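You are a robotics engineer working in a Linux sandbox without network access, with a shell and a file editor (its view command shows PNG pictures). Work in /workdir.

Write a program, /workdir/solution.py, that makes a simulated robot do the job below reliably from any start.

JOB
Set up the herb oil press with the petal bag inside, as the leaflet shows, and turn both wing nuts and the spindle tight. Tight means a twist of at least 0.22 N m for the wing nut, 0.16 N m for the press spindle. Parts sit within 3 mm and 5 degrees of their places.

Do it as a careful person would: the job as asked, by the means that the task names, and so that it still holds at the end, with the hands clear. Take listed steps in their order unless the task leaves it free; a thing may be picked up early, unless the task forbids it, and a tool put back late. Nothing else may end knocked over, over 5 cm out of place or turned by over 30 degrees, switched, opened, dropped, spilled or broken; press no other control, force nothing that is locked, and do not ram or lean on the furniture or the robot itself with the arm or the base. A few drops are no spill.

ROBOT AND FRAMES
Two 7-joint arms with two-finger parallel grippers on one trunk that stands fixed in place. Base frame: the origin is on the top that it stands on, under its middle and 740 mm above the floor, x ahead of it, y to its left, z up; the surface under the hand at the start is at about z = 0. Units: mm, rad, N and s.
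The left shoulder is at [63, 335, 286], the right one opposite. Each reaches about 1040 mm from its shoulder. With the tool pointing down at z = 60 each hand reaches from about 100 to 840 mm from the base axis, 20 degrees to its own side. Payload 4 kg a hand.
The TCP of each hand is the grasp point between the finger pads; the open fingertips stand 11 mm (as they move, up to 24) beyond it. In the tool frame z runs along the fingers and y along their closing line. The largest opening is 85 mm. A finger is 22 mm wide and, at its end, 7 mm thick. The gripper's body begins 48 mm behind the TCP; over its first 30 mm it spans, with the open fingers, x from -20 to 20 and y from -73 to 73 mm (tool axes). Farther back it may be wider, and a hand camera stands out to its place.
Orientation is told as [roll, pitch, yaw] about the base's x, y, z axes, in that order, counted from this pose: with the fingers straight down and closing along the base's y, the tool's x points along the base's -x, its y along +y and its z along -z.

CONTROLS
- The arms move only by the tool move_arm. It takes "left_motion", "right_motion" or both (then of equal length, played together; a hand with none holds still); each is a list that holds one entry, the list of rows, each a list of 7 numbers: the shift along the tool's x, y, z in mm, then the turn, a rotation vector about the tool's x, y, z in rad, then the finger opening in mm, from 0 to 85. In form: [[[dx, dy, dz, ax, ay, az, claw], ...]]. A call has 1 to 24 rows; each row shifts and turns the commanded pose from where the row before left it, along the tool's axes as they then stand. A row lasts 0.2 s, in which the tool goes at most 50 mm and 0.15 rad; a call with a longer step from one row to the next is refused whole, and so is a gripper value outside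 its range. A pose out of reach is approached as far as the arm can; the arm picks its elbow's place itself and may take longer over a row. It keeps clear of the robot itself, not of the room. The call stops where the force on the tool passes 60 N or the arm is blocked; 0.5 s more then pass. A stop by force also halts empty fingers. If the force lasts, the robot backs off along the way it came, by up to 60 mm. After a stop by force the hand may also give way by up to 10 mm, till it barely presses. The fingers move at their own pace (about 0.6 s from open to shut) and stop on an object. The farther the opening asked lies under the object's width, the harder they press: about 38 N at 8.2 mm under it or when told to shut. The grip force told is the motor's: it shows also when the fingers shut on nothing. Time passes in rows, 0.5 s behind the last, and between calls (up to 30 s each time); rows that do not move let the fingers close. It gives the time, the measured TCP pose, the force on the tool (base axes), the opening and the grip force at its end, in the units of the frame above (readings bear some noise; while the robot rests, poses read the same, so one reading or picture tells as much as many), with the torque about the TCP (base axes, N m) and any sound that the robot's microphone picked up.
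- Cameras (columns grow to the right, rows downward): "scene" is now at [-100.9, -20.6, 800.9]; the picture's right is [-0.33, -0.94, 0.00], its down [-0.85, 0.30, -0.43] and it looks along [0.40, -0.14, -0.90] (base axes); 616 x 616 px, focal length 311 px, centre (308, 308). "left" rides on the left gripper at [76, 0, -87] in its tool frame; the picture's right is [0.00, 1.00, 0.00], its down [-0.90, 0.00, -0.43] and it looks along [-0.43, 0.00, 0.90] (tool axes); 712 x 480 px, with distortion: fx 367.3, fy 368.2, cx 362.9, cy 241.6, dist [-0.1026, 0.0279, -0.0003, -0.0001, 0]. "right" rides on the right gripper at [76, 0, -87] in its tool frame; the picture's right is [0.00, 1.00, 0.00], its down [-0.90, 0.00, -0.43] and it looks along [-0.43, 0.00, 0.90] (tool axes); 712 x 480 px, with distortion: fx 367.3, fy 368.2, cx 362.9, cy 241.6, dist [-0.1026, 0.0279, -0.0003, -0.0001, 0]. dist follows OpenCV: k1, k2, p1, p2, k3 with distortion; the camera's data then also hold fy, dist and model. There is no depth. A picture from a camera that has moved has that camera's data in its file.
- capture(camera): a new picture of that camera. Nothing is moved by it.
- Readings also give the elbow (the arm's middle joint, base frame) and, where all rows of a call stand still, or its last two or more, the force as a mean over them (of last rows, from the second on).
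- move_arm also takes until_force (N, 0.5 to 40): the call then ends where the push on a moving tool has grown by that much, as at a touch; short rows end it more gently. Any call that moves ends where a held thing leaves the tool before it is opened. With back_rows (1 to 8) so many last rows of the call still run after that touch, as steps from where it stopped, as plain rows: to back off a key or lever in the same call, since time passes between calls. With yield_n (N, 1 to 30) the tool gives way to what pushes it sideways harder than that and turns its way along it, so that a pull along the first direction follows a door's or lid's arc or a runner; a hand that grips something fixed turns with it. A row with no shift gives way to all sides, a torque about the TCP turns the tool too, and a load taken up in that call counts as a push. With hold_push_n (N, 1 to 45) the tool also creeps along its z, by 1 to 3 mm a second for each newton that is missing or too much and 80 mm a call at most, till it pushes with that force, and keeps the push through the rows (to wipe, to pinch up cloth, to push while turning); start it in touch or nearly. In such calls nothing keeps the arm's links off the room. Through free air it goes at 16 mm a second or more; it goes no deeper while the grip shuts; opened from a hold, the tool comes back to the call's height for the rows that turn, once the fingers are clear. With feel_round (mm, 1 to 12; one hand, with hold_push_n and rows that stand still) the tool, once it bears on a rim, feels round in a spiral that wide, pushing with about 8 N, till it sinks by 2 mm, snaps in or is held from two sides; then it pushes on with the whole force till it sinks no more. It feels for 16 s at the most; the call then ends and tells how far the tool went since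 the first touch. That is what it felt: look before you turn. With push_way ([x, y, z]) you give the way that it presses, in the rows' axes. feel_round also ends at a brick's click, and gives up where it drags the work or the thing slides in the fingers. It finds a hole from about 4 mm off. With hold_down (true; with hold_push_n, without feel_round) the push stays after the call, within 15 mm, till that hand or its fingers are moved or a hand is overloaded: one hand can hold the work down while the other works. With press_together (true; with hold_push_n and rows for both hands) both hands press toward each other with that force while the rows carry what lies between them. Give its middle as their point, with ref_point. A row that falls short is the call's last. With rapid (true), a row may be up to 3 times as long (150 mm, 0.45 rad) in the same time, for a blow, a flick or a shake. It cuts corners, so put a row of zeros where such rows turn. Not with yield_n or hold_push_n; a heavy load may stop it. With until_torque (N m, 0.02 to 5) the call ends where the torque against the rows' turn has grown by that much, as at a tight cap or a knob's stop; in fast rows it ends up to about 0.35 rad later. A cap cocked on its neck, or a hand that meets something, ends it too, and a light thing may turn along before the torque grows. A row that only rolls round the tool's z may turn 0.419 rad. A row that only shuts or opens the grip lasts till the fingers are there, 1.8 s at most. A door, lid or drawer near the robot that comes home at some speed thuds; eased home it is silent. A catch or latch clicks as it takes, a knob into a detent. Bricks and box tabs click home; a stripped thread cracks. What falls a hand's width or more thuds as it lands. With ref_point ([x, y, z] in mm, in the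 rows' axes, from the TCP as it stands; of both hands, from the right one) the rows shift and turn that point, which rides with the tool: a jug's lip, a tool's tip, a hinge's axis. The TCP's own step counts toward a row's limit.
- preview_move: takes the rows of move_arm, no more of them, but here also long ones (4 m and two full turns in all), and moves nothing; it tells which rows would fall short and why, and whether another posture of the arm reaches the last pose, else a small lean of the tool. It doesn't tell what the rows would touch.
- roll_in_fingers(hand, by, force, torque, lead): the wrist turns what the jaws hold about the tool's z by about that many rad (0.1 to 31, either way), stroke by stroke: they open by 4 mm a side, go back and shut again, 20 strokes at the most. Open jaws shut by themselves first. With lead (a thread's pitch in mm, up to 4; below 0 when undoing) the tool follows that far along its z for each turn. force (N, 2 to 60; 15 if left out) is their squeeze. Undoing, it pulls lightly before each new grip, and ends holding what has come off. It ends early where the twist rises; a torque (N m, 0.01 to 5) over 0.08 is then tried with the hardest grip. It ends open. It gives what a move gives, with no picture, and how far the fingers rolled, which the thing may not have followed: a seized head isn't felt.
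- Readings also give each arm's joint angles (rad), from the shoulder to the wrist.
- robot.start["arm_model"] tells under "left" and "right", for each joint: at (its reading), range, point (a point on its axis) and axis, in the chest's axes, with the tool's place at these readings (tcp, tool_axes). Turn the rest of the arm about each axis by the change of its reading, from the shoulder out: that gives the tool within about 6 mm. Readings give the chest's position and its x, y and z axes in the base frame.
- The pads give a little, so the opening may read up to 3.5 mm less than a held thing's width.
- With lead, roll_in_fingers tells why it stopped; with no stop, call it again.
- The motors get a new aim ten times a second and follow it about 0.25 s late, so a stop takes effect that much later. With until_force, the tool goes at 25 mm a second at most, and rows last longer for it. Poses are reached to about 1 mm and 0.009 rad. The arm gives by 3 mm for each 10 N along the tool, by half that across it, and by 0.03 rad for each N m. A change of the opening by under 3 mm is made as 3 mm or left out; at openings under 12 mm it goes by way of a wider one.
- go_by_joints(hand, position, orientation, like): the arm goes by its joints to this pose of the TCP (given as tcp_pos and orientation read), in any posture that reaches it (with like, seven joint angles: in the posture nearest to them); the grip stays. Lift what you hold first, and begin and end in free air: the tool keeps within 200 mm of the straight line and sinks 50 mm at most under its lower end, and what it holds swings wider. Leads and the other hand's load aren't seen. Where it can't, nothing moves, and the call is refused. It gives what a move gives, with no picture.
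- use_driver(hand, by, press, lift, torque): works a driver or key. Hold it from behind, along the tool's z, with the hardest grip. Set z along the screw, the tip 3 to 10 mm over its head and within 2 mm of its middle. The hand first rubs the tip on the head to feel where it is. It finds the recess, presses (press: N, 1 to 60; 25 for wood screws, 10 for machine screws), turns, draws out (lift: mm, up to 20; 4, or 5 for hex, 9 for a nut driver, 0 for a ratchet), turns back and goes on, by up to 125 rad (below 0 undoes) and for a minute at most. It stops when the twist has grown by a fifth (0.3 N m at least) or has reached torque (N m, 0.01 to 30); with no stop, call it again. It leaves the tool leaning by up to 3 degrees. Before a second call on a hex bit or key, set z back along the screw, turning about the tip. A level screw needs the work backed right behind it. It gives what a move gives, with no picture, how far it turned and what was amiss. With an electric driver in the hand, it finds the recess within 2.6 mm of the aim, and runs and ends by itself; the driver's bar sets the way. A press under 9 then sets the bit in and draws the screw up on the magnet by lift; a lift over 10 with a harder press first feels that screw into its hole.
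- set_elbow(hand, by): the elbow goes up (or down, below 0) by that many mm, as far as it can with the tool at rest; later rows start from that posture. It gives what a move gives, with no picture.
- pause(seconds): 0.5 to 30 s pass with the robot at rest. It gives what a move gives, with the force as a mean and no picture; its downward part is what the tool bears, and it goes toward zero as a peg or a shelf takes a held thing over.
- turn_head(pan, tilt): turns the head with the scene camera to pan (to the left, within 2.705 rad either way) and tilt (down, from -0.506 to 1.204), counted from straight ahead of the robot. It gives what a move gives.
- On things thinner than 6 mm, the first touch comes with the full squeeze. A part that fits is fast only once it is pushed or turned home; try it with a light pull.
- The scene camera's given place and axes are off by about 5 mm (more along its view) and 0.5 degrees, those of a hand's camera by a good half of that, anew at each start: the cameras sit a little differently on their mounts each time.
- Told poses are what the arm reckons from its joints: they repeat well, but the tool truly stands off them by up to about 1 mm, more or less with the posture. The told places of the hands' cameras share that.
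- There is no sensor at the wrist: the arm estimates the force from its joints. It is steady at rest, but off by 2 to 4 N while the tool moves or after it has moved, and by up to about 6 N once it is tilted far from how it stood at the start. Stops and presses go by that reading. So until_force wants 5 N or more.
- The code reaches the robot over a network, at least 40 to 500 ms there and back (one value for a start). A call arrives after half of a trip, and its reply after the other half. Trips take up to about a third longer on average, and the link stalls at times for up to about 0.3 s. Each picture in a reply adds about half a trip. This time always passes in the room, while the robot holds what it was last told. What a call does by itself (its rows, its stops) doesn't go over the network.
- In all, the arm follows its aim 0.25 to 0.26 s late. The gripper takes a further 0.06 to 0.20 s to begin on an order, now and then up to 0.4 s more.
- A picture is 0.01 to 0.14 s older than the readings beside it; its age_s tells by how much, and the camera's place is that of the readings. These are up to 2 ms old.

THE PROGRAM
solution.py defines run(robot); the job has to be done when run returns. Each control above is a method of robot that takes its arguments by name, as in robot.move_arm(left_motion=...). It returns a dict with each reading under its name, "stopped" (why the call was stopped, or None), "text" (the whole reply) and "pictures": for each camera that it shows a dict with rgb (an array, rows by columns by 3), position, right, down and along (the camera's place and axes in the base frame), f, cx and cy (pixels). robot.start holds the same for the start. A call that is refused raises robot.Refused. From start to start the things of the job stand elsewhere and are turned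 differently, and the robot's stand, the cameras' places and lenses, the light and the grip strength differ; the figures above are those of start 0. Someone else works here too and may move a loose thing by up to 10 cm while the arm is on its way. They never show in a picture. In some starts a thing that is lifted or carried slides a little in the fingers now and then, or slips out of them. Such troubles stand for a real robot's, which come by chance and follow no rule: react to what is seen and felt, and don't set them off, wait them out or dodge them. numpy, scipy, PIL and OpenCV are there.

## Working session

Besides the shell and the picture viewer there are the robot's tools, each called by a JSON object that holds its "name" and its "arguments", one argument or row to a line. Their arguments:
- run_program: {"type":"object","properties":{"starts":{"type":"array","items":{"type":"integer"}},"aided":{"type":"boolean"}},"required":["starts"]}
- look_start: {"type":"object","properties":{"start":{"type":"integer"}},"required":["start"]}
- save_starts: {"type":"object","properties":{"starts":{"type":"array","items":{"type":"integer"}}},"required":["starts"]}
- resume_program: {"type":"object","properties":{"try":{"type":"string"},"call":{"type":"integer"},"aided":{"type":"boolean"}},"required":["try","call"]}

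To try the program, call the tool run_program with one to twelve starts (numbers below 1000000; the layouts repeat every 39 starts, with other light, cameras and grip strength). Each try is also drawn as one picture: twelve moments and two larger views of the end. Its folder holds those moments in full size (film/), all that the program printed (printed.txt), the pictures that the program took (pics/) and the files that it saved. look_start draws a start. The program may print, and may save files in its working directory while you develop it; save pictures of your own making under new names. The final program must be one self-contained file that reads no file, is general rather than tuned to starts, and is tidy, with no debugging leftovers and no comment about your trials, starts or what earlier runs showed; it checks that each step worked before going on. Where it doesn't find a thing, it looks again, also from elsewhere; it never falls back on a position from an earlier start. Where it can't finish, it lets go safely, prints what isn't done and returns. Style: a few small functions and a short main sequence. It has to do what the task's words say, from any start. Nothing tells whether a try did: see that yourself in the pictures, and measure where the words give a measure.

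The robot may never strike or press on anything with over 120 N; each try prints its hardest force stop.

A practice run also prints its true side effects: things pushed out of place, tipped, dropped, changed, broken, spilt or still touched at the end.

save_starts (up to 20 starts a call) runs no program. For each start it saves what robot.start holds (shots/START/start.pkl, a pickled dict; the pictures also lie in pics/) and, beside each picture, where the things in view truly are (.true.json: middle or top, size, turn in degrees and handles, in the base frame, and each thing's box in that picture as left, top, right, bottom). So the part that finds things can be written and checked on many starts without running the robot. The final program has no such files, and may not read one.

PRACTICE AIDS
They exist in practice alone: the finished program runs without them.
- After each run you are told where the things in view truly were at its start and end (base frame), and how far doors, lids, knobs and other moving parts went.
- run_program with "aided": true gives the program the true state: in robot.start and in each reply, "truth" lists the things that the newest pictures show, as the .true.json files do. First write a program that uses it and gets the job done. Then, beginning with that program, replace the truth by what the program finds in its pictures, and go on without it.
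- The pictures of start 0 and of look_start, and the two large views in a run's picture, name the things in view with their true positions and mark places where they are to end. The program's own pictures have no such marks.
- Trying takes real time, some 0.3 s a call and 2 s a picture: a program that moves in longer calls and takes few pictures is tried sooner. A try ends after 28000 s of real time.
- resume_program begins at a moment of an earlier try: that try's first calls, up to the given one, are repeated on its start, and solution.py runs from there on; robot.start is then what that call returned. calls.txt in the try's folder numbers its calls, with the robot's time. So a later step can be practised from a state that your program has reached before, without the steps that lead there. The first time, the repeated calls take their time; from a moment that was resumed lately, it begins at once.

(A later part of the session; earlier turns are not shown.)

View /workdir/v/m0.png

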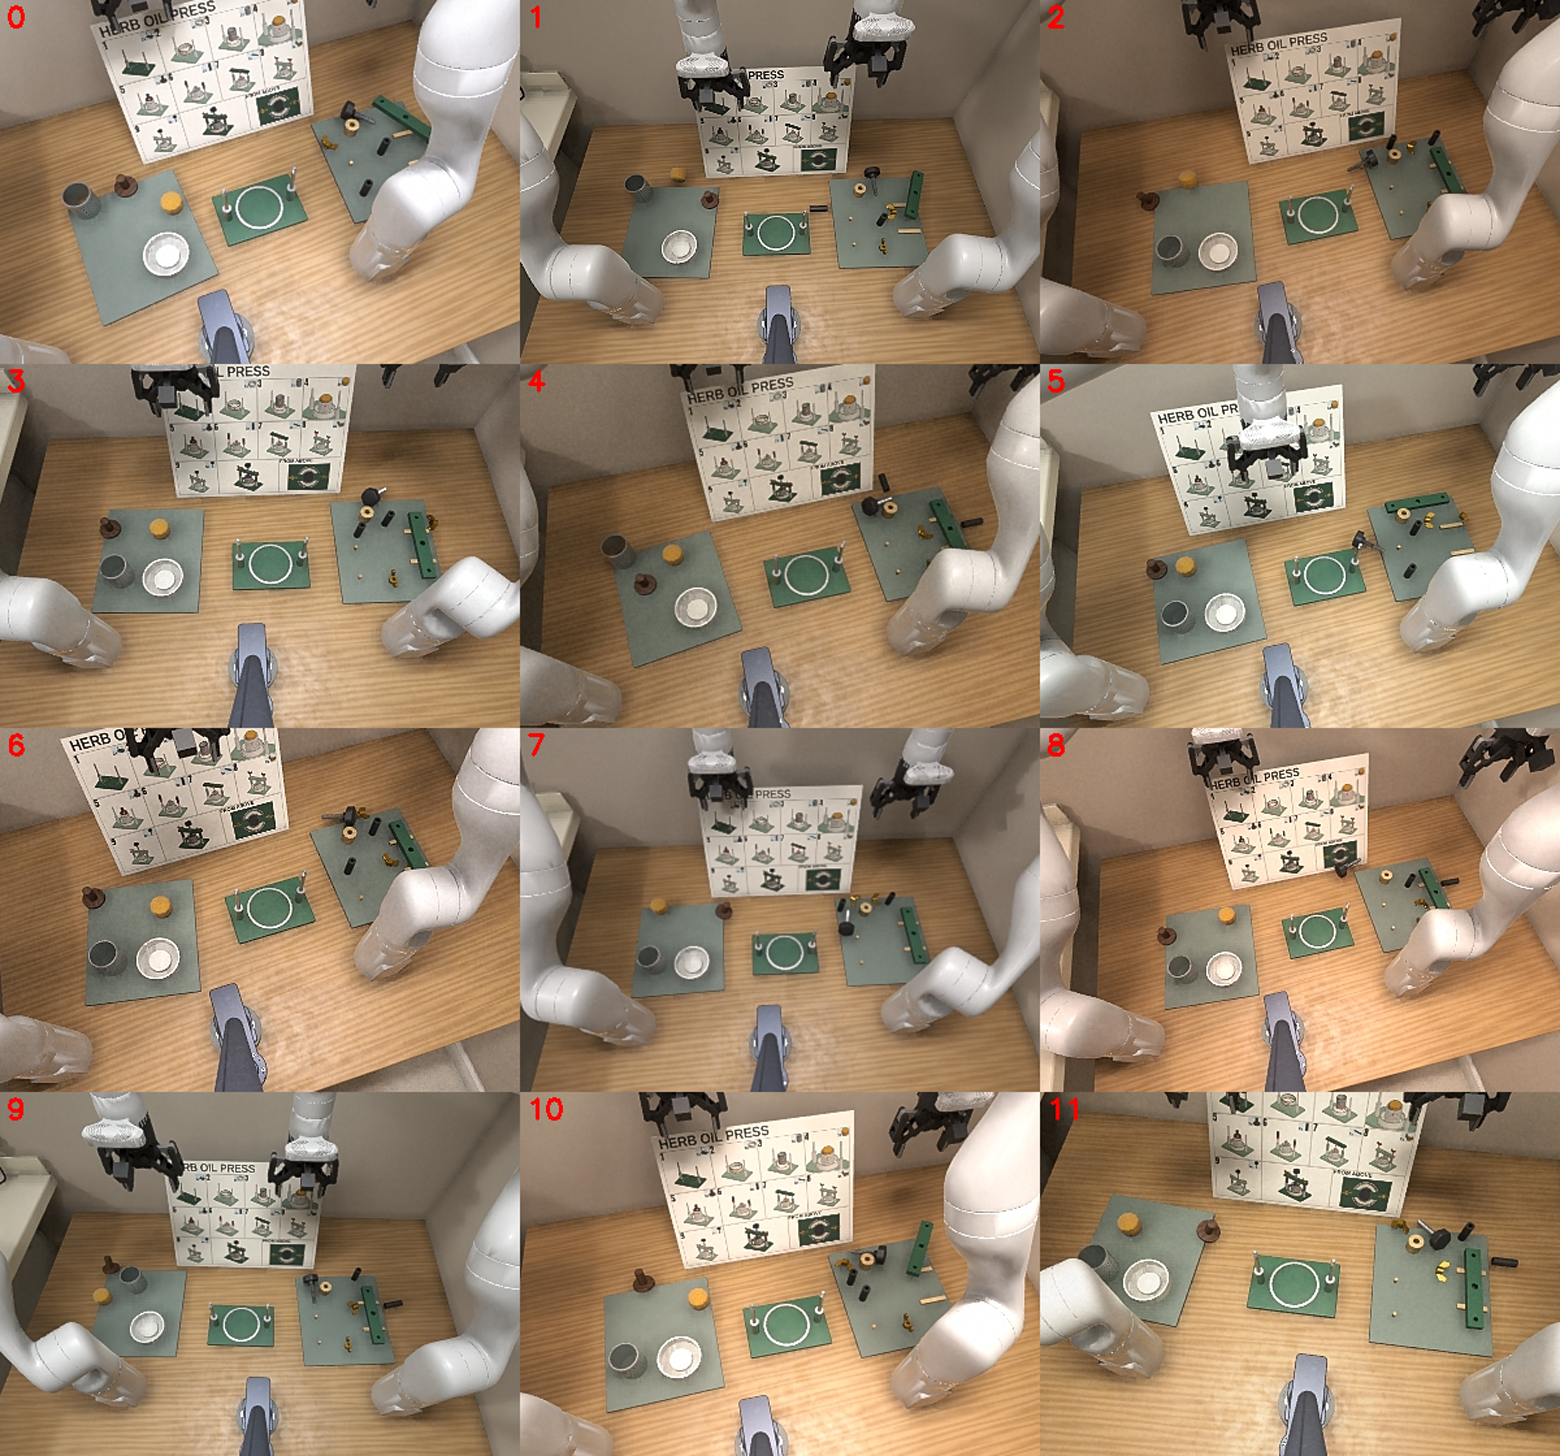

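View /workdir/v/m1.png

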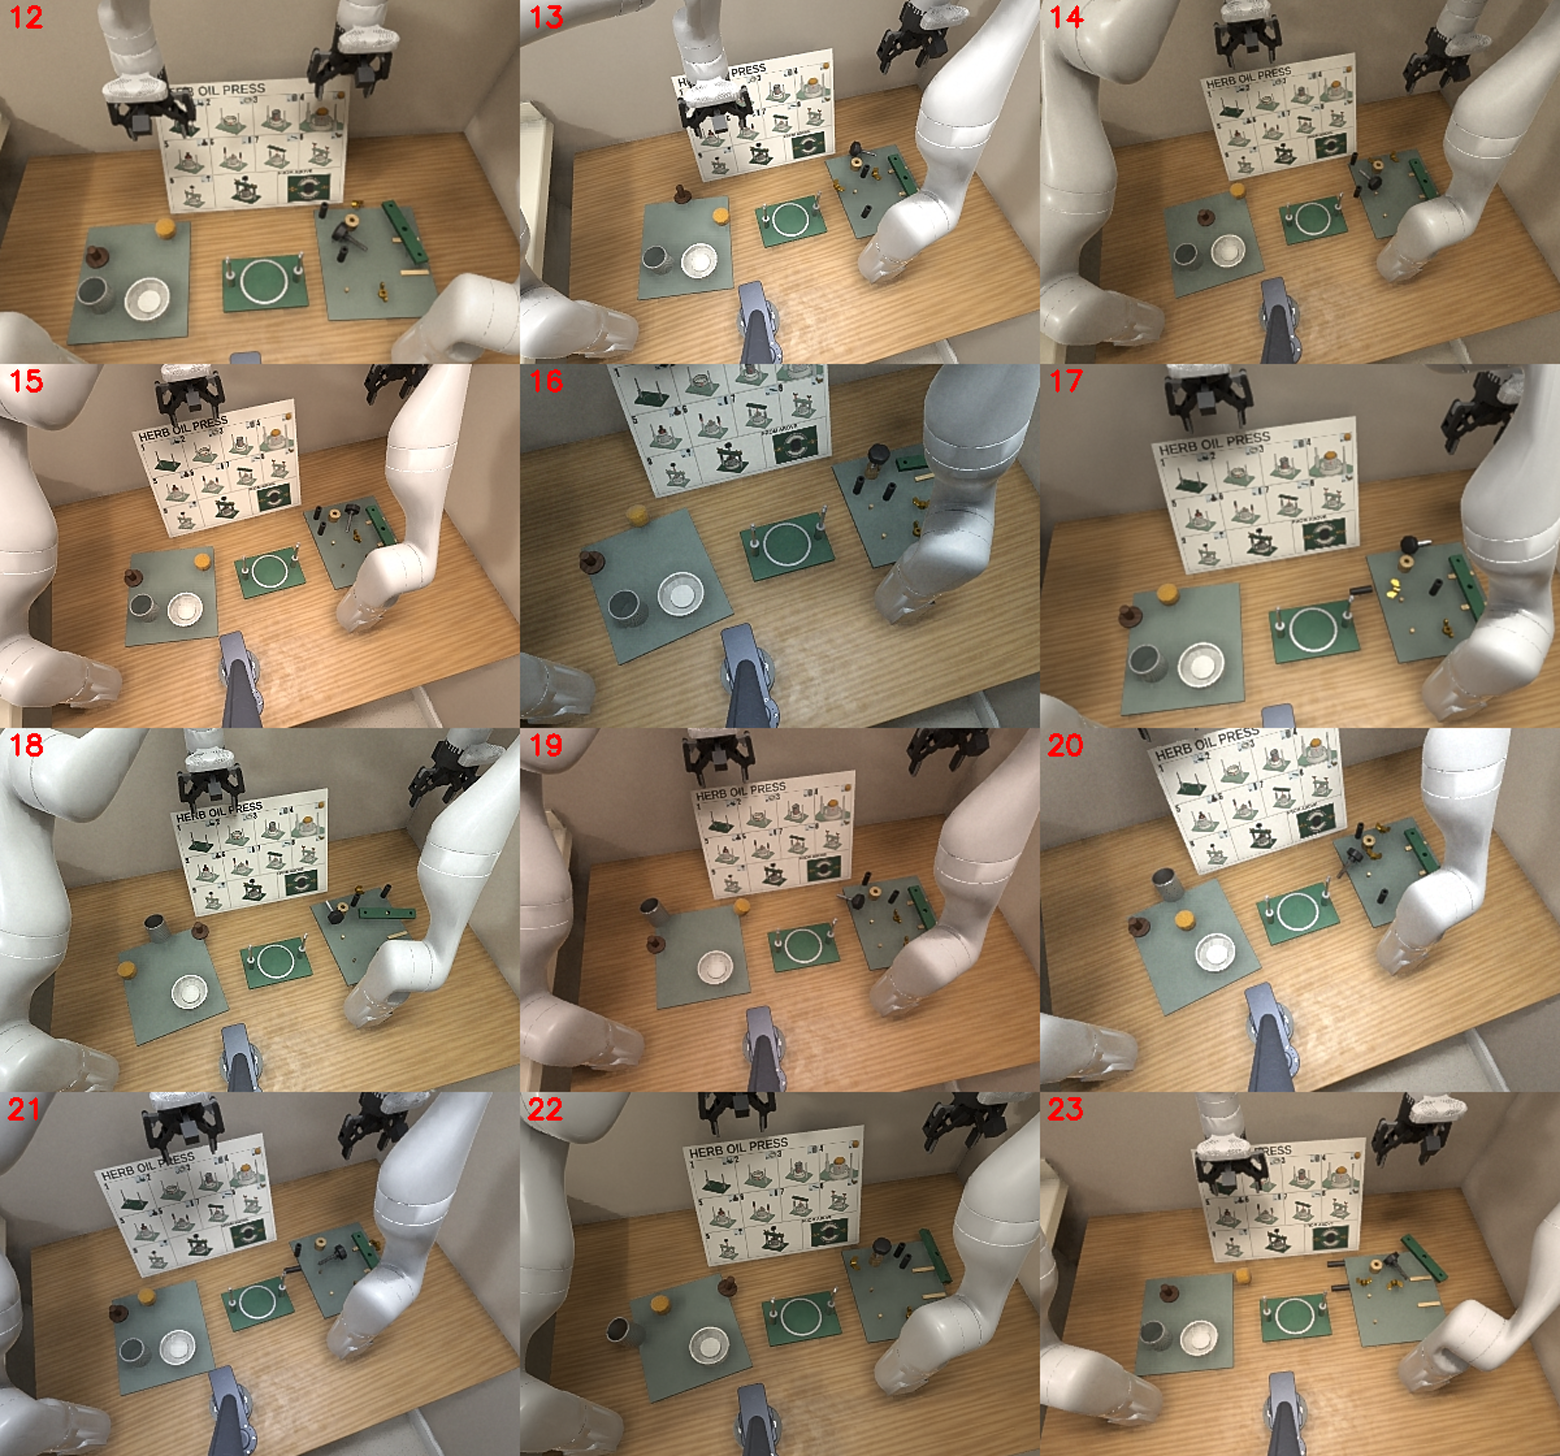

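View /workdir/v/m2.png

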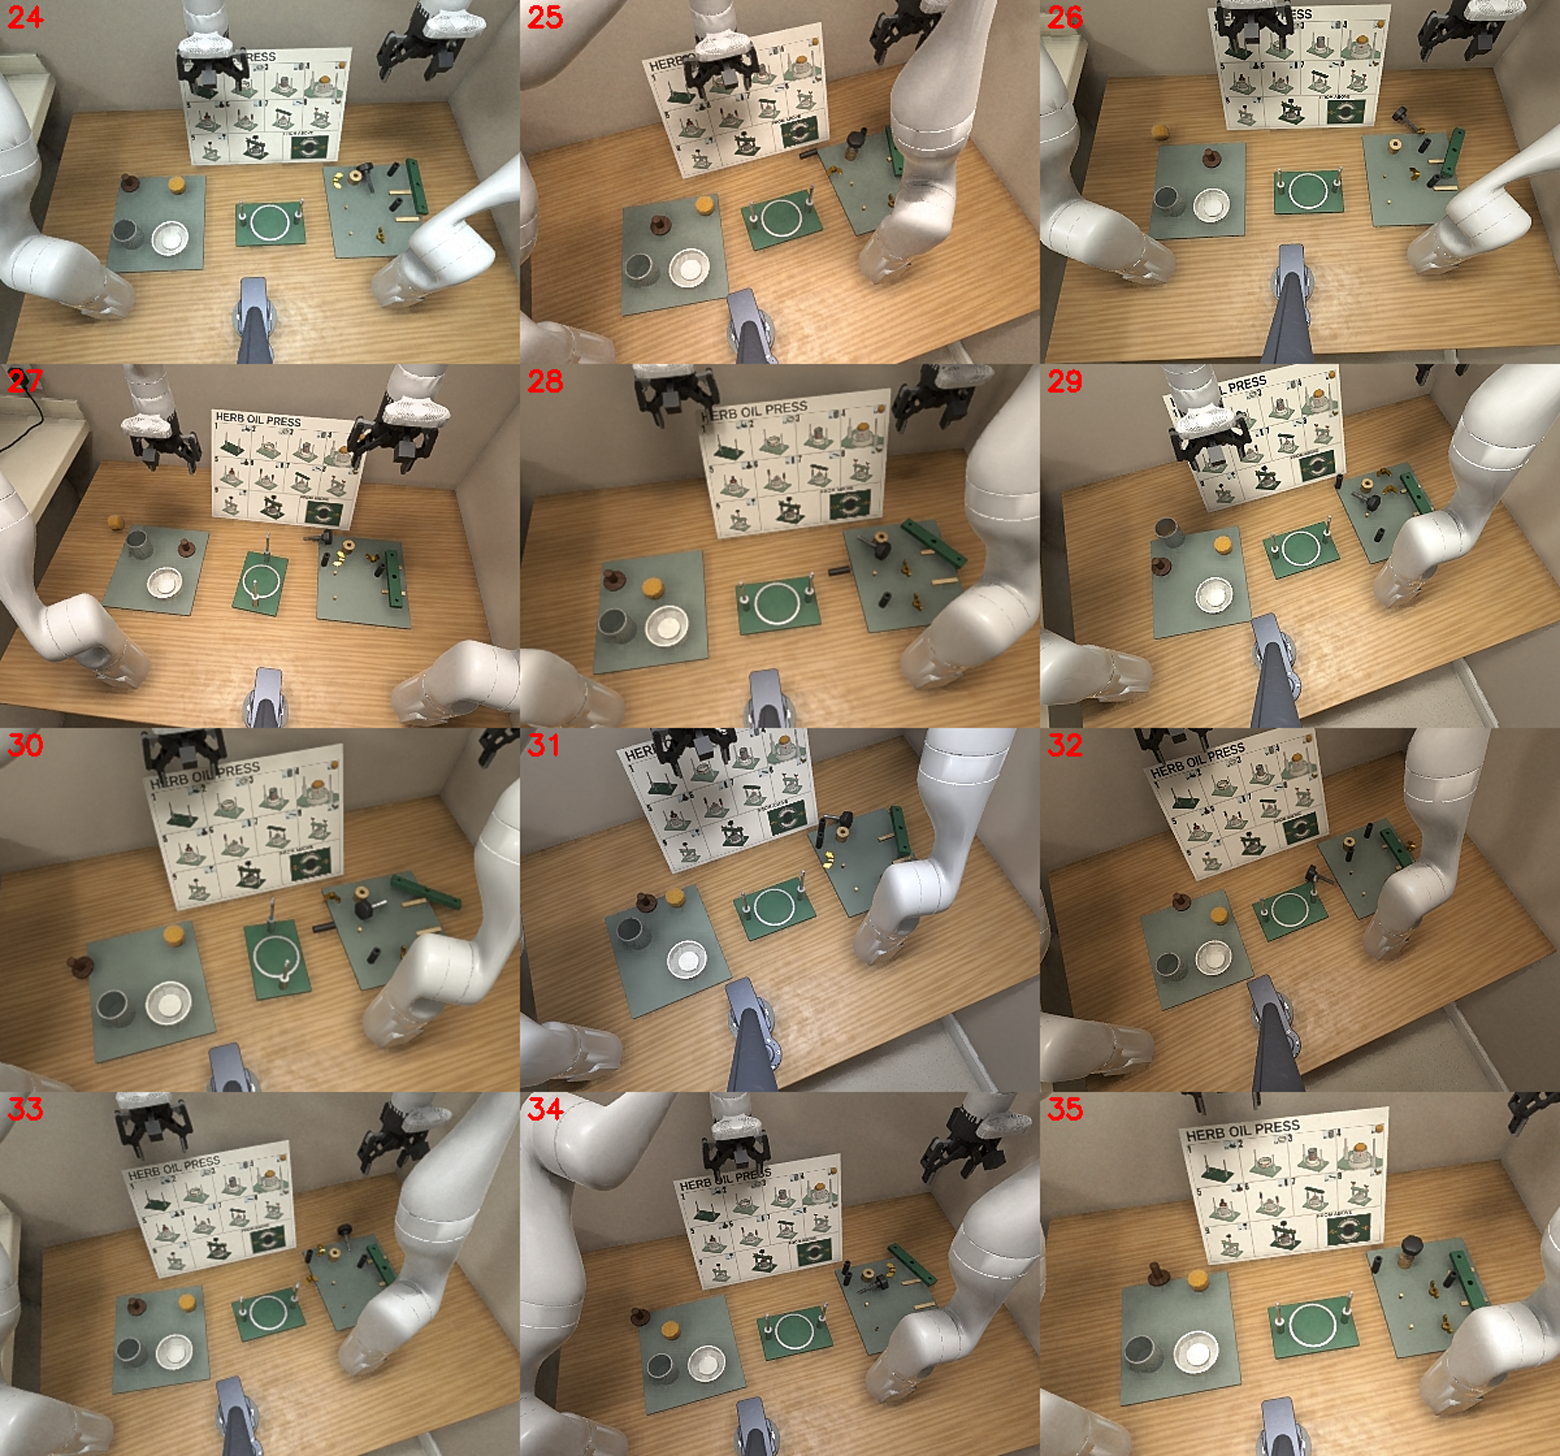

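```bash
cd /workdir; mkdir -p dev; cat > dev/base0.py <<'E'
import numpy as np, cv2, pickle, time, os
from scipy.spatial.transform import Rotation as Rot
R0=np.diag([-1.,1,-1])
def rpy2R(o): return Rot.from_euler('xyz',o).as_matrix()@R0
def R2rpy(R): return Rot.from_matrix(R@R0).as_euler('xyz')
class H:
    def __init__(s,robot):
        s.r=robot; s.last=robot.start; s.op={'left':85,'right':85}
    def pose(s,h): return np.array(s.last[h+'_tcp_pos'],float), rpy2R(s.last[h+'_orientation'])
    def rows(s,h,p,R,op,step=45,rs=0.14):
        p0,Ra=s.pose(h)
        rv=Rot.from_matrix(Ra.T@R).as_rotvec()
        n=int(max(1,np.ceil(np.linalg.norm(p-p0)/step),np.ceil(np.linalg.norm(rv)/rs)))
        rows=[];Rc=Ra
        for i in range(n):
            rows.append([*(Rc.T@(p-p0)/n),*(rv/n),op]); Rc=Rc@Rot.from_rotvec(rv/n).as_matrix()
        return [[float(v) for v in r] for r in rows]
    def go(s,h,p,R=None,op=None,step=45,rs=0.14,**k):
        p=np.array(p,float)
        if R is None: R=s.pose(h)[1]
        if op is not None: s.op[h]=op
        rows=s.rows(h,p,R,s.op[h],step,rs)
        for i in range(0,len(rows),24):
            t=time.time()
            s.last=s.r.move_arm(**{h+'_motion':[rows[i:i+24]]},**k)
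            if s.last['stopped']: break
        q,Q=s.pose(h)
        print(h,'go',p.round(1),'err',(q-p).round(1),np.round(Rot.from_matrix(Q@R.T).as_rotvec(),3),s.last['stopped'],'t',s.last['time_s'],'q',s.last[h+'_joint angles'],'F',s.last[h+'_force'],'op',s.last[h+'_opening'],list(s.last['pictures']))
        return s.last
E
cat dev/base0.py > solution.py; cat >> solution.py <<'E'
def run(robot):
    h=H(robot)
    print(os.getcwd(), os.listdir('.'), os.path.exists('/workdir/dev'), [a for a in dir(robot) if not a.startswith('_')])
    print(robot.start.keys()); print(robot.start.get('truth'))
    r=h.go('left',[400,200,330],rpy2R([0,0,0])); print(r['text']); print(r.keys())
    r=h.go('right',[420,-400,300],rpy2R([0,0,0]))
    r=robot.capture(camera='right'); print(r['text'], r.keys())
    r=robot.preview_move(right_motion=[h.rows('right',np.array([188,-378,30.]),rpy2R([0,0,0]),85,step=200)]); print(r)
    # leaflet
    h.go('left',[380,-20,330],rpy2R([0,0,0]))
    h.go('left',[420,0,230],rpy2R([0,-0.5,0])); robot.capture(camera='left')
    h.go('left',[420,-180,230],rpy2R([0,-0.5,0])); robot.capture(camera='left')
    h.go('left',[380,-180,150],rpy2R([0,-0.4,0])); robot.capture(camera='left')
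    h.go('left',[380,0,150],rpy2R([0,-0.4,0])); robot.capture(camera='left')
    h.go('left',[300,-98,200],rpy2R([0,0.3,0])); robot.capture(camera='left')
    h.go('left',[330,100,200],rpy2R([0,0.3,0])); robot.capture(camera='left')
    h.go('left',[380,200,130],rpy2R([0,0.3,0])); robot.capture(camera='left')
    h.go('right',[340,-378,170],rpy2R([0,0.43,0])); robot.capture(camera='right')
    h.go('right',[380,-378,130],rpy2R([0,0.2,0])); robot.capture(camera='right')
    robot.capture(camera='scene')
E
```

```text
(no output)
```

{"name": "run_program", "arguments": {
  "starts": [35],
  "aided": true
}}

```text
start 35: the program ran to its end; ended at 23 s after 24 calls; force stops 0; side effects: none; picture: runs/004_start35/film.png
truly, at the start (base frame, mm): press base middle [238.0, -98.0, 70.0], turned -90.0 degrees; drip dish middle [212.0, 147.0, 22.0], turned -89.0 degrees; perforated cylinder middle [220.0, 247.0, 41.0], turned -89.0 degrees; petal bag middle [381.0, 135.0, 27.0], turned -176.0 degrees; wooden piston middle [418.0, 226.0, 29.0], turned -116.0 degrees; crossbar middle [273.0, -458.0, 24.0], turned 0.0 degrees; spacer sleeve middle [287.0, -416.0, 34.0], turned 109.0 degrees; spacer sleeve middle [351.0, -265.0, 34.0], turned 160.0 degrees; wing nut middle [188.0, -378.0, 21.0], turned 0.0 degrees; wing nut middle [273.0, -378.0, 21.0], turned 0.0 degrees; press spindle middle [358.0, -338.0, 51.0], turned 180.0 degrees; press leaflet middle [525.0, -98.0, 133.0], turned -91.0 degrees; screw board middle [273.0, -378.0, 19.0], turned -90.0 degrees
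truly, at the end (base frame, mm): press base middle [238.0, -98.0, 70.0], turned -90.0 degrees; drip dish middle [212.0, 147.0, 22.0], turned -89.0 degrees; perforated cylinder middle [220.0, 247.0, 41.0], turned -89.0 degrees; petal bag middle [381.0, 135.0, 27.0], turned -176.0 degrees; wooden piston middle [418.0, 226.0, 29.0], turned -116.0 degrees; crossbar middle [273.0, -458.0, 24.0], turned 0.0 degrees; spacer sleeve middle [287.0, -416.0, 34.0], turned 109.0 degrees; spacer sleeve middle [351.0, -265.0, 34.0], turned 160.0 degrees; wing nut middle [188.0, -378.0, 21.0], turned 0.0 degrees; wing nut middle [273.0, -378.0, 21.0], turned 0.0 degrees; press spindle middle [358.0, -338.0, 51.0], turned 180.0 degrees; screw board middle [273.0, -378.0, 19.0], turned -90.0 degrees; dish board middle [271.0, 188.0, 5.0], turned -89.0 degrees; press leaflet middle [525.0, -98.0, 133.0], turned -91.0 degrees
': [9.0, 59.0]}, {'name': 'wing nut', 'centre': [188.0, -378.0, 21.0], 'size': [42.0, 18.0, 23.0], 'yaw': 0.0, 'tilt': 0, 'foot_top_z': [9.0, 32.0]}, {'name': 'wing nut', 'centre': [273.0, -378.0, 21.0], 'size': [42.0, 18.0, 23.0], 'yaw': 0.0, 'tilt': 0, 'foot_top_z': [9.0, 32.0]}, {'name': 'press spindle', 'centre': [358.0, -338.0, 51.0], 'size': [46.0, 46.0, 84.0], 'yaw': 180.0, 'tilt': 0, 'foot_top_z': [9.0, 93.0]}, {'name': 'screw board', 'centre': [273.0, -378.0, 19.0], 'size': [240.0, 270.0, 37.0], 'yaw': -90.0, 'tilt': 0, 'foot_top_z': [0.0, 37.0]}, {'name': 'dish board', 'centre': [271.0, 188.0, 5.0], 'size': [240.0, 270.0, 9.0], 'yaw': -89.0, 'tilt': 0, 'foot_top_z': [0.0, 9.0]}, {'name': 'press leaflet', 'centre': [525.0, -98.0, 133.0], 'size': [420.0, 193.0, 265.0], 'yaw': -91.0, 'tilt': 0, 'foot_top_z': [0.0, 265.0]}], 'pictures': {}}
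left go [380. -20. 330.] err [0.  1.2 0.6] [ 0.     0.    -0.002] None t 6.8 q [0.707, 0.401, -0.188, 1.283, 0.073, 1.463, 2.255] F [0.5, -0.6, -1.0] op 85.2 []
left go [420.   0. 230.] err [ 0.  -0.  -0.2] [0.004 0.001 0.007] None t 8.9 q [1.033, 0.332, 0.045, 1.855, 0.599, 0.766, 1.742] F [1.2, -0.3, 1.8] op 85.2 []
left go [ 420. -180.  230.] err [-0.6 -0.9 -0.4] [ 0.004 -0.001 -0.   ] None t 10.7 q [1.178, 0.668, 0.0, 1.276, 0.536, 1.059, 1.73] F [1.1, 0.4, 1.3] op 85.2 []
left go [ 380. -180.  150.] err [-0.1  0.2  0.3] [-0.006  0.002  0.   ] None t 11.9 q [1.171, 0.726, -0.042, 1.4, 0.503, 0.923, 1.651] F [1.2, 0.7, 0.8] op 85.2 []
left go [380.   0. 150.] err [ 0.6 -1.3 -0.1] [ 0.001 -0.002 -0.002] None t 14.2 q [1.044, 0.431, 0.026, 1.974, 0.602, 0.607, 1.644] F [0.1, -0.1, 0.5] op 85.2 []
left go [300. -98. 200.] err [-0.1  0.4  0.1] [-0.004 -0.003 -0.005] None t 16.3 q [0.731, 0.668, -0.319, 1.335, -0.056, 1.325, 2.162] F [0.9, -0.3, -0.3] op 85.2 []
left go [330. 100. 200.] err [-1.   0.8  0.7] [-0.002  0.004  0.005] None t 18.0 q [0.346, 0.431, -0.3, 1.747, -0.061, 1.225, 2.531] F [-0.1, -0.4, 0.2] op 85.2 []
left go [380. 200. 130.] err [ 0.1 -0.1  0.4] [-0.     0.001  0.002] None t 19.5 q [0.129, 0.543, -0.248, 1.831, 0.024, 1.063, 2.763] F [0.7, -0.4, 0.5] op 85.2 []
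right go [ 340. -378.  170.] err [-0.4  0.3 -0.5] [-0.     0.001  0.002] None t 21.0 q [0.194, 0.464, 0.433, 1.887, -0.094, 1.253, -2.852] F [0.6, 0.3, -1.3] op 85.2 []
right go [ 380. -378.  130.] err [ 0.4 -1.1  0.7] [ 0.002  0.001 -0.   ] None t 22.2 q [0.178, 0.447, 0.419, 1.991, -0.168, 0.944, -2.808] F [0.5, 0.4, -2.0] op 85.2 []
```

```bash
cd /workdir; ls -R runs/004_start35 | head -60; cut -c1-700 runs/004_start35/printed.txt | head -50; cat runs/004_start35/calls.txt | cut -c1-200 | head
```

```text
runs/004_start35:
calls.txt
film
film.png
pics
printed.txt
solution.py

runs/004_start35/film:
00_0s.png
01_0s.png
02_7s.png
03_7s.png
04_12s.png
05_12s.png
06_18s.png
07_18s.png
08_22s.png
09_22s.png
10_23s.png
11_23s.png

runs/004_start35/pics:
000_left.json
000_left.png
000_right.json
000_right.png
000_scene.json
000_scene.png
003_right.json
003_right.png
008_left.json
008_left.png
010_left.json
010_left.png
013_left.json
013_left.png
015_left.json
015_left.png
017_left.json
017_left.png
020_left.json
020_left.png
022_left.json
022_left.png
024_right.json
024_right.png
026_right.json
026_right.png
027_scene.json
027_scene.png
/workdir/runs/004_start35 ['.link', 'solution.py', 'printed.txt', 'pics'] True ['Refused', 'start']
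dict_keys(['stopped', 'text', 'time_s', 'left_tcp_pos', 'left_orientation', 'left_force', 'left_torque', 'left_opening', 'left_grasp_force', 'left_joint angles', 'left_elbow', 'right_tcp_pos', 'right_orientation', 'right_force', 'right_torque', 'right_opening', 'right_grasp_force', 'right_joint angles', 'right_elbow', 'chest position', 'chest axes', 'head pan, tilt', 'truth', 'pictures', 'arm_model'])
[{'name': 'press base', 'centre': [238.0, -98.0, 70.0], 'size': [180.0, 120.0, 140.0], 'yaw': -90.0, 'tilt': 0, 'foot_top_z': [0.0, 140.0]}, {'name': 'drip dish', 'centre': [212.0, 147.0, 22.0], 'size': [90.0, 90.0, 26.0], 'yaw': -89.0, 'tilt': 0, 'foot_top_z': [9.0, 35.0]}, {'name': 'perforated cylinder', 'centre': [220.0, 247.0, 41.0], 'size': [58.0, 58.0, 64.0], 'yaw': -89.0, 'tilt': 0, 'foot_top_z': [9.0, 73.0]}, {'name': 'petal bag', 'centre': [381.0, 135.0, 27.0], 'size': [46.0, 46.0, 36.0], 'yaw': -176.0, 'tilt': 0, 'foot_top_z': [9.0, 45.0]}, {'name': 'wooden piston', 'centre': [418.0, 226.0, 29.0], 'size': [50.0, 50.0, 46.0], 'yaw': -116.0, 'tilt': 17, 'foot_top_z': [-3.0, 61.0]}, {
left go [400. 200. 330.] err [ 0.6 -0.8  0.1] [ 0.     0.    -0.002] None t 2.5 q [0.3, 0.138, -0.073, 1.635, 0.01, 1.37, 2.768] F [1.0, 0.1, -0.6] op 85.2 []
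time_s: 2.5
left_tcp_pos: [400.6, 199.2, 330.1]
left_orientation: [0.0, 0.0, -0.002]
left_force: [1.0, 0.1, -0.6]
left_torque: [-0.26, 0.32, -0.06]
left_opening: 85.2
left_grasp_force: 0.0
left_joint angles: [0.3, 0.138, -0.073, 1.635, 0.01, 1.37, 2.768]
left_elbow: [116.9, 318.1, 702.8]
right_tcp_pos: [383.0, -496.8, 350.8]
right_orientation: [0.0, 0.0, 0.0]
right_force: [0.0, -0.2, 0.2]
right_torque: [0.04, -0.04, 0.02]
right_opening: 85.2
right_grasp_force: 0.1
right_joint angles: [0.012, 0.126, 0.571, 1.599, -0.068, 1.436, -2.578]
right_elbow: [116.0, -336.0, 702.9]
left joints allow a turn about the tool's z of: [0.349, -5.934]
chest position: [-0.1, -0.0, 285.8]
chest axes: [[1.0, 0.0, 0.0], [0.0, 1.0, 0.0], [0.0, 0.0, 1.0]]
head pan, tilt: [-0.164, 1.087]
dict_keys(['stopped', 'text', 'time_s', 'left_tcp_pos', 'left_orientation', 'left_force', 'left_torque', 'left_opening', 'left_grasp_force', 'left_joint angles', 'left_elbow', 'right_tcp_pos', 'right_orientation', 'right_force', 'right_torque', 'right_opening', 'right_grasp_force', 'right_joint angles', 'right_elbow', "left joints allow a turn about the tool's z of", 'chest position', 'chest axes', 'head pan, tilt', 'truth', 'pictures'])
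right go [ 420. -400.  300.] err [0.2 0.4 0.4] [-0.002  0.002  0.002] None t 3.9 q [0.195, 0.159, 0.459, 1.721, -0.072, 1.279, -2.862] F [0.7, -0.5, -0.5] op 85.2 []
taken dict_keys(['stopped', 'text', 'taken', 'truth', 'pictures'])
{'stopped': None, 'text': 'right hand would fall short: row 2 (row 2: joint 4 at its end (1 is at the shoulder); short by 108.0 mm and 0.0 rad; no clear posture reaches the last pose from here; it does with the tool turned by [-0.367, 0.367, 0.0] rad about the base axes)', 'right hand would fall short': 'row 2 (row 2: joint 4 at its end (1 is at the shoulder); short by 108.0 mm and 0.0 rad; no clear posture reaches the last pose from here; it does with the tool turned by [-0.367, 0.367, 0.0] rad about the base axes)', 'truth': [{'name': 'press base', 'centre': [238.0, -98.0, 70.0], 'size': [180.0, 120.0, 140.0], 'yaw': -90.0, 'tilt': 0, 'foot_top_z': [0.0, 140.0]}, {'name': 'drip dish', 'cen
left go [380. -20. 330.] err [0.  1.2 0.6] [ 0.     0.    -0.002] None t 6.8 q [0.707, 0.401, -0.188, 1.283, 0.073, 1.463, 2.255] F [0.5, -0.6, -1.0] op 85.2 []
left go [420.   0. 230.] err [ 0.  -0.  -0.2] [0.004 0.001 0.007] None t 8.9 q [1.033, 0.332, 0.045, 1.855, 0.599, 0.766, 1.742] F [1.2, -0.3, 1.8] op 85.2 []
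left go [ 420. -180.  230.] err [-0.6 -0.9 -0.4] [ 0.004 -0.001 -0.   ] None t 10.7 q [1.178, 0.668, 0.0, 1.276, 0.536, 1.059, 1.73] F [1.1, 0.4, 1.3] op 85.2 []
left go [ 380. -180.  150.] err [-0.1  0.2  0.3] [-0.006  0.002  0.   ] None t 11.9 q [1.171, 0.726, -0.042, 1.4, 0.503, 0.923, 1.651] F [1.2, 0.7, 0.8] op 85.2 []
left go [380.   0. 150.] err [ 0.6 -1.3 -0.1] [ 0.001 -0.002 -0.002] None t 14.2 q [1.044, 0.431, 0.026, 1.974, 0.602, 0.607, 1.644] F [0.1, -0.1, 0.5] op 85.2 []
left go [300. -98. 200.] err [-0.1  0.4  0.1] [-0.004 -0.003 -0.005] None t 16.3 q [0.731, 0.668, -0.319, 1.335, -0.056, 1.325, 2.162] F [0.9, -0.3, -0.3] op 85.2 []
left go [330. 100. 200.] err [-1.   0.8  0.7] [-0.002  0.004  0.005] None t 18.0 q [0.346, 0.431, -0.3, 1.747, -0.061, 1.225, 2.531] F [-0.1, -0.4, 0.2] op 85.2 []
left go [380. 200. 130.] err [ 0.1 -0.1  0.4] [-0.     0.001  0.002] None t 19.5 q [0.129, 0.543, -0.248, 1.831, 0.024, 1.063, 2.763] F [0.7, -0.4, 0.5] op 85.2 []
right go [ 340. -378.  170.] err [-0.4  0.3 -0.5] [-0.     0.001  0.002] None t 21.0 q [0.194, 0.464, 0.433, 1.887, -0.094, 1.253, -2.852] F [0.6, 0.3, -1.3] op 85.2 []
right go [ 380. -378.  130.] err [ 0.4 -1.1  0.7] [ 0.002  0.001 -0.   ] None t 22.2 q [0.178, 0.447, 0.419, 1.991, -0.168, 0.944, -2.808] F [0.5, 0.4, -2.0] op 85.2 []
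1 2.5 s move_arm
2 3.9 s move_arm
3 4.1 s capture
4 4.5 s preview_move
5 6.8 s move_arm
6 8.9 s move_arm
7 9.0 s capture
8 10.7 s move_arm
9 10.8 s capture
10 11.9 s move_arm
```

```bash
cd /workdir; cat > dev/mont.py <<'E'
import sys,cv2,numpy as np
# usage: mont.py out cols scale [rot] files...
out,cols,sc=sys.argv[1],int(sys.argv[2]),float(sys.argv[3]); fs=sys.argv[4:]
rot=fs[0]=='rot'
if rot: fs=fs[1:]
ims=[]
for f in fs:
    im=cv2.imread(f)
    if rot: im=im[::-1,::-1].copy()
    im=cv2.resize(im,None,fx=sc,fy=sc,interpolation=cv2.INTER_CUBIC if sc>1 else cv2.INTER_AREA)
    cv2.putText(im,f.split('/')[-1][:-4],(4,14),0,0.5,(0,0,255),1); ims.append(im)
H=max(i.shape[0] for i in ims);W=max(i.shape[1] for i in ims)
ims=[cv2.copyMakeBorder(i,0,H-i.shape[0],0,W-i.shape[1],0) for i in ims]
while len(ims)%cols: ims.append(ims[0]*0)
cv2.imwrite(out,np.vstack([np.hstack(ims[i:i+cols]) for i in range(0,len(ims),cols)]))
E
P=runs/004_start35/pics; python3 dev/mont.py v/a.png 2 1.1 rot $P/008_left.png $P/010_left.png $P/015_left.png $P/013_left.png;  python3 dev/mont.py v/b.png 2 1.1 rot $P/017_left.png $P/020_left.png $P/024_right.png $P/026_right.png
```

```text
(no output)
```

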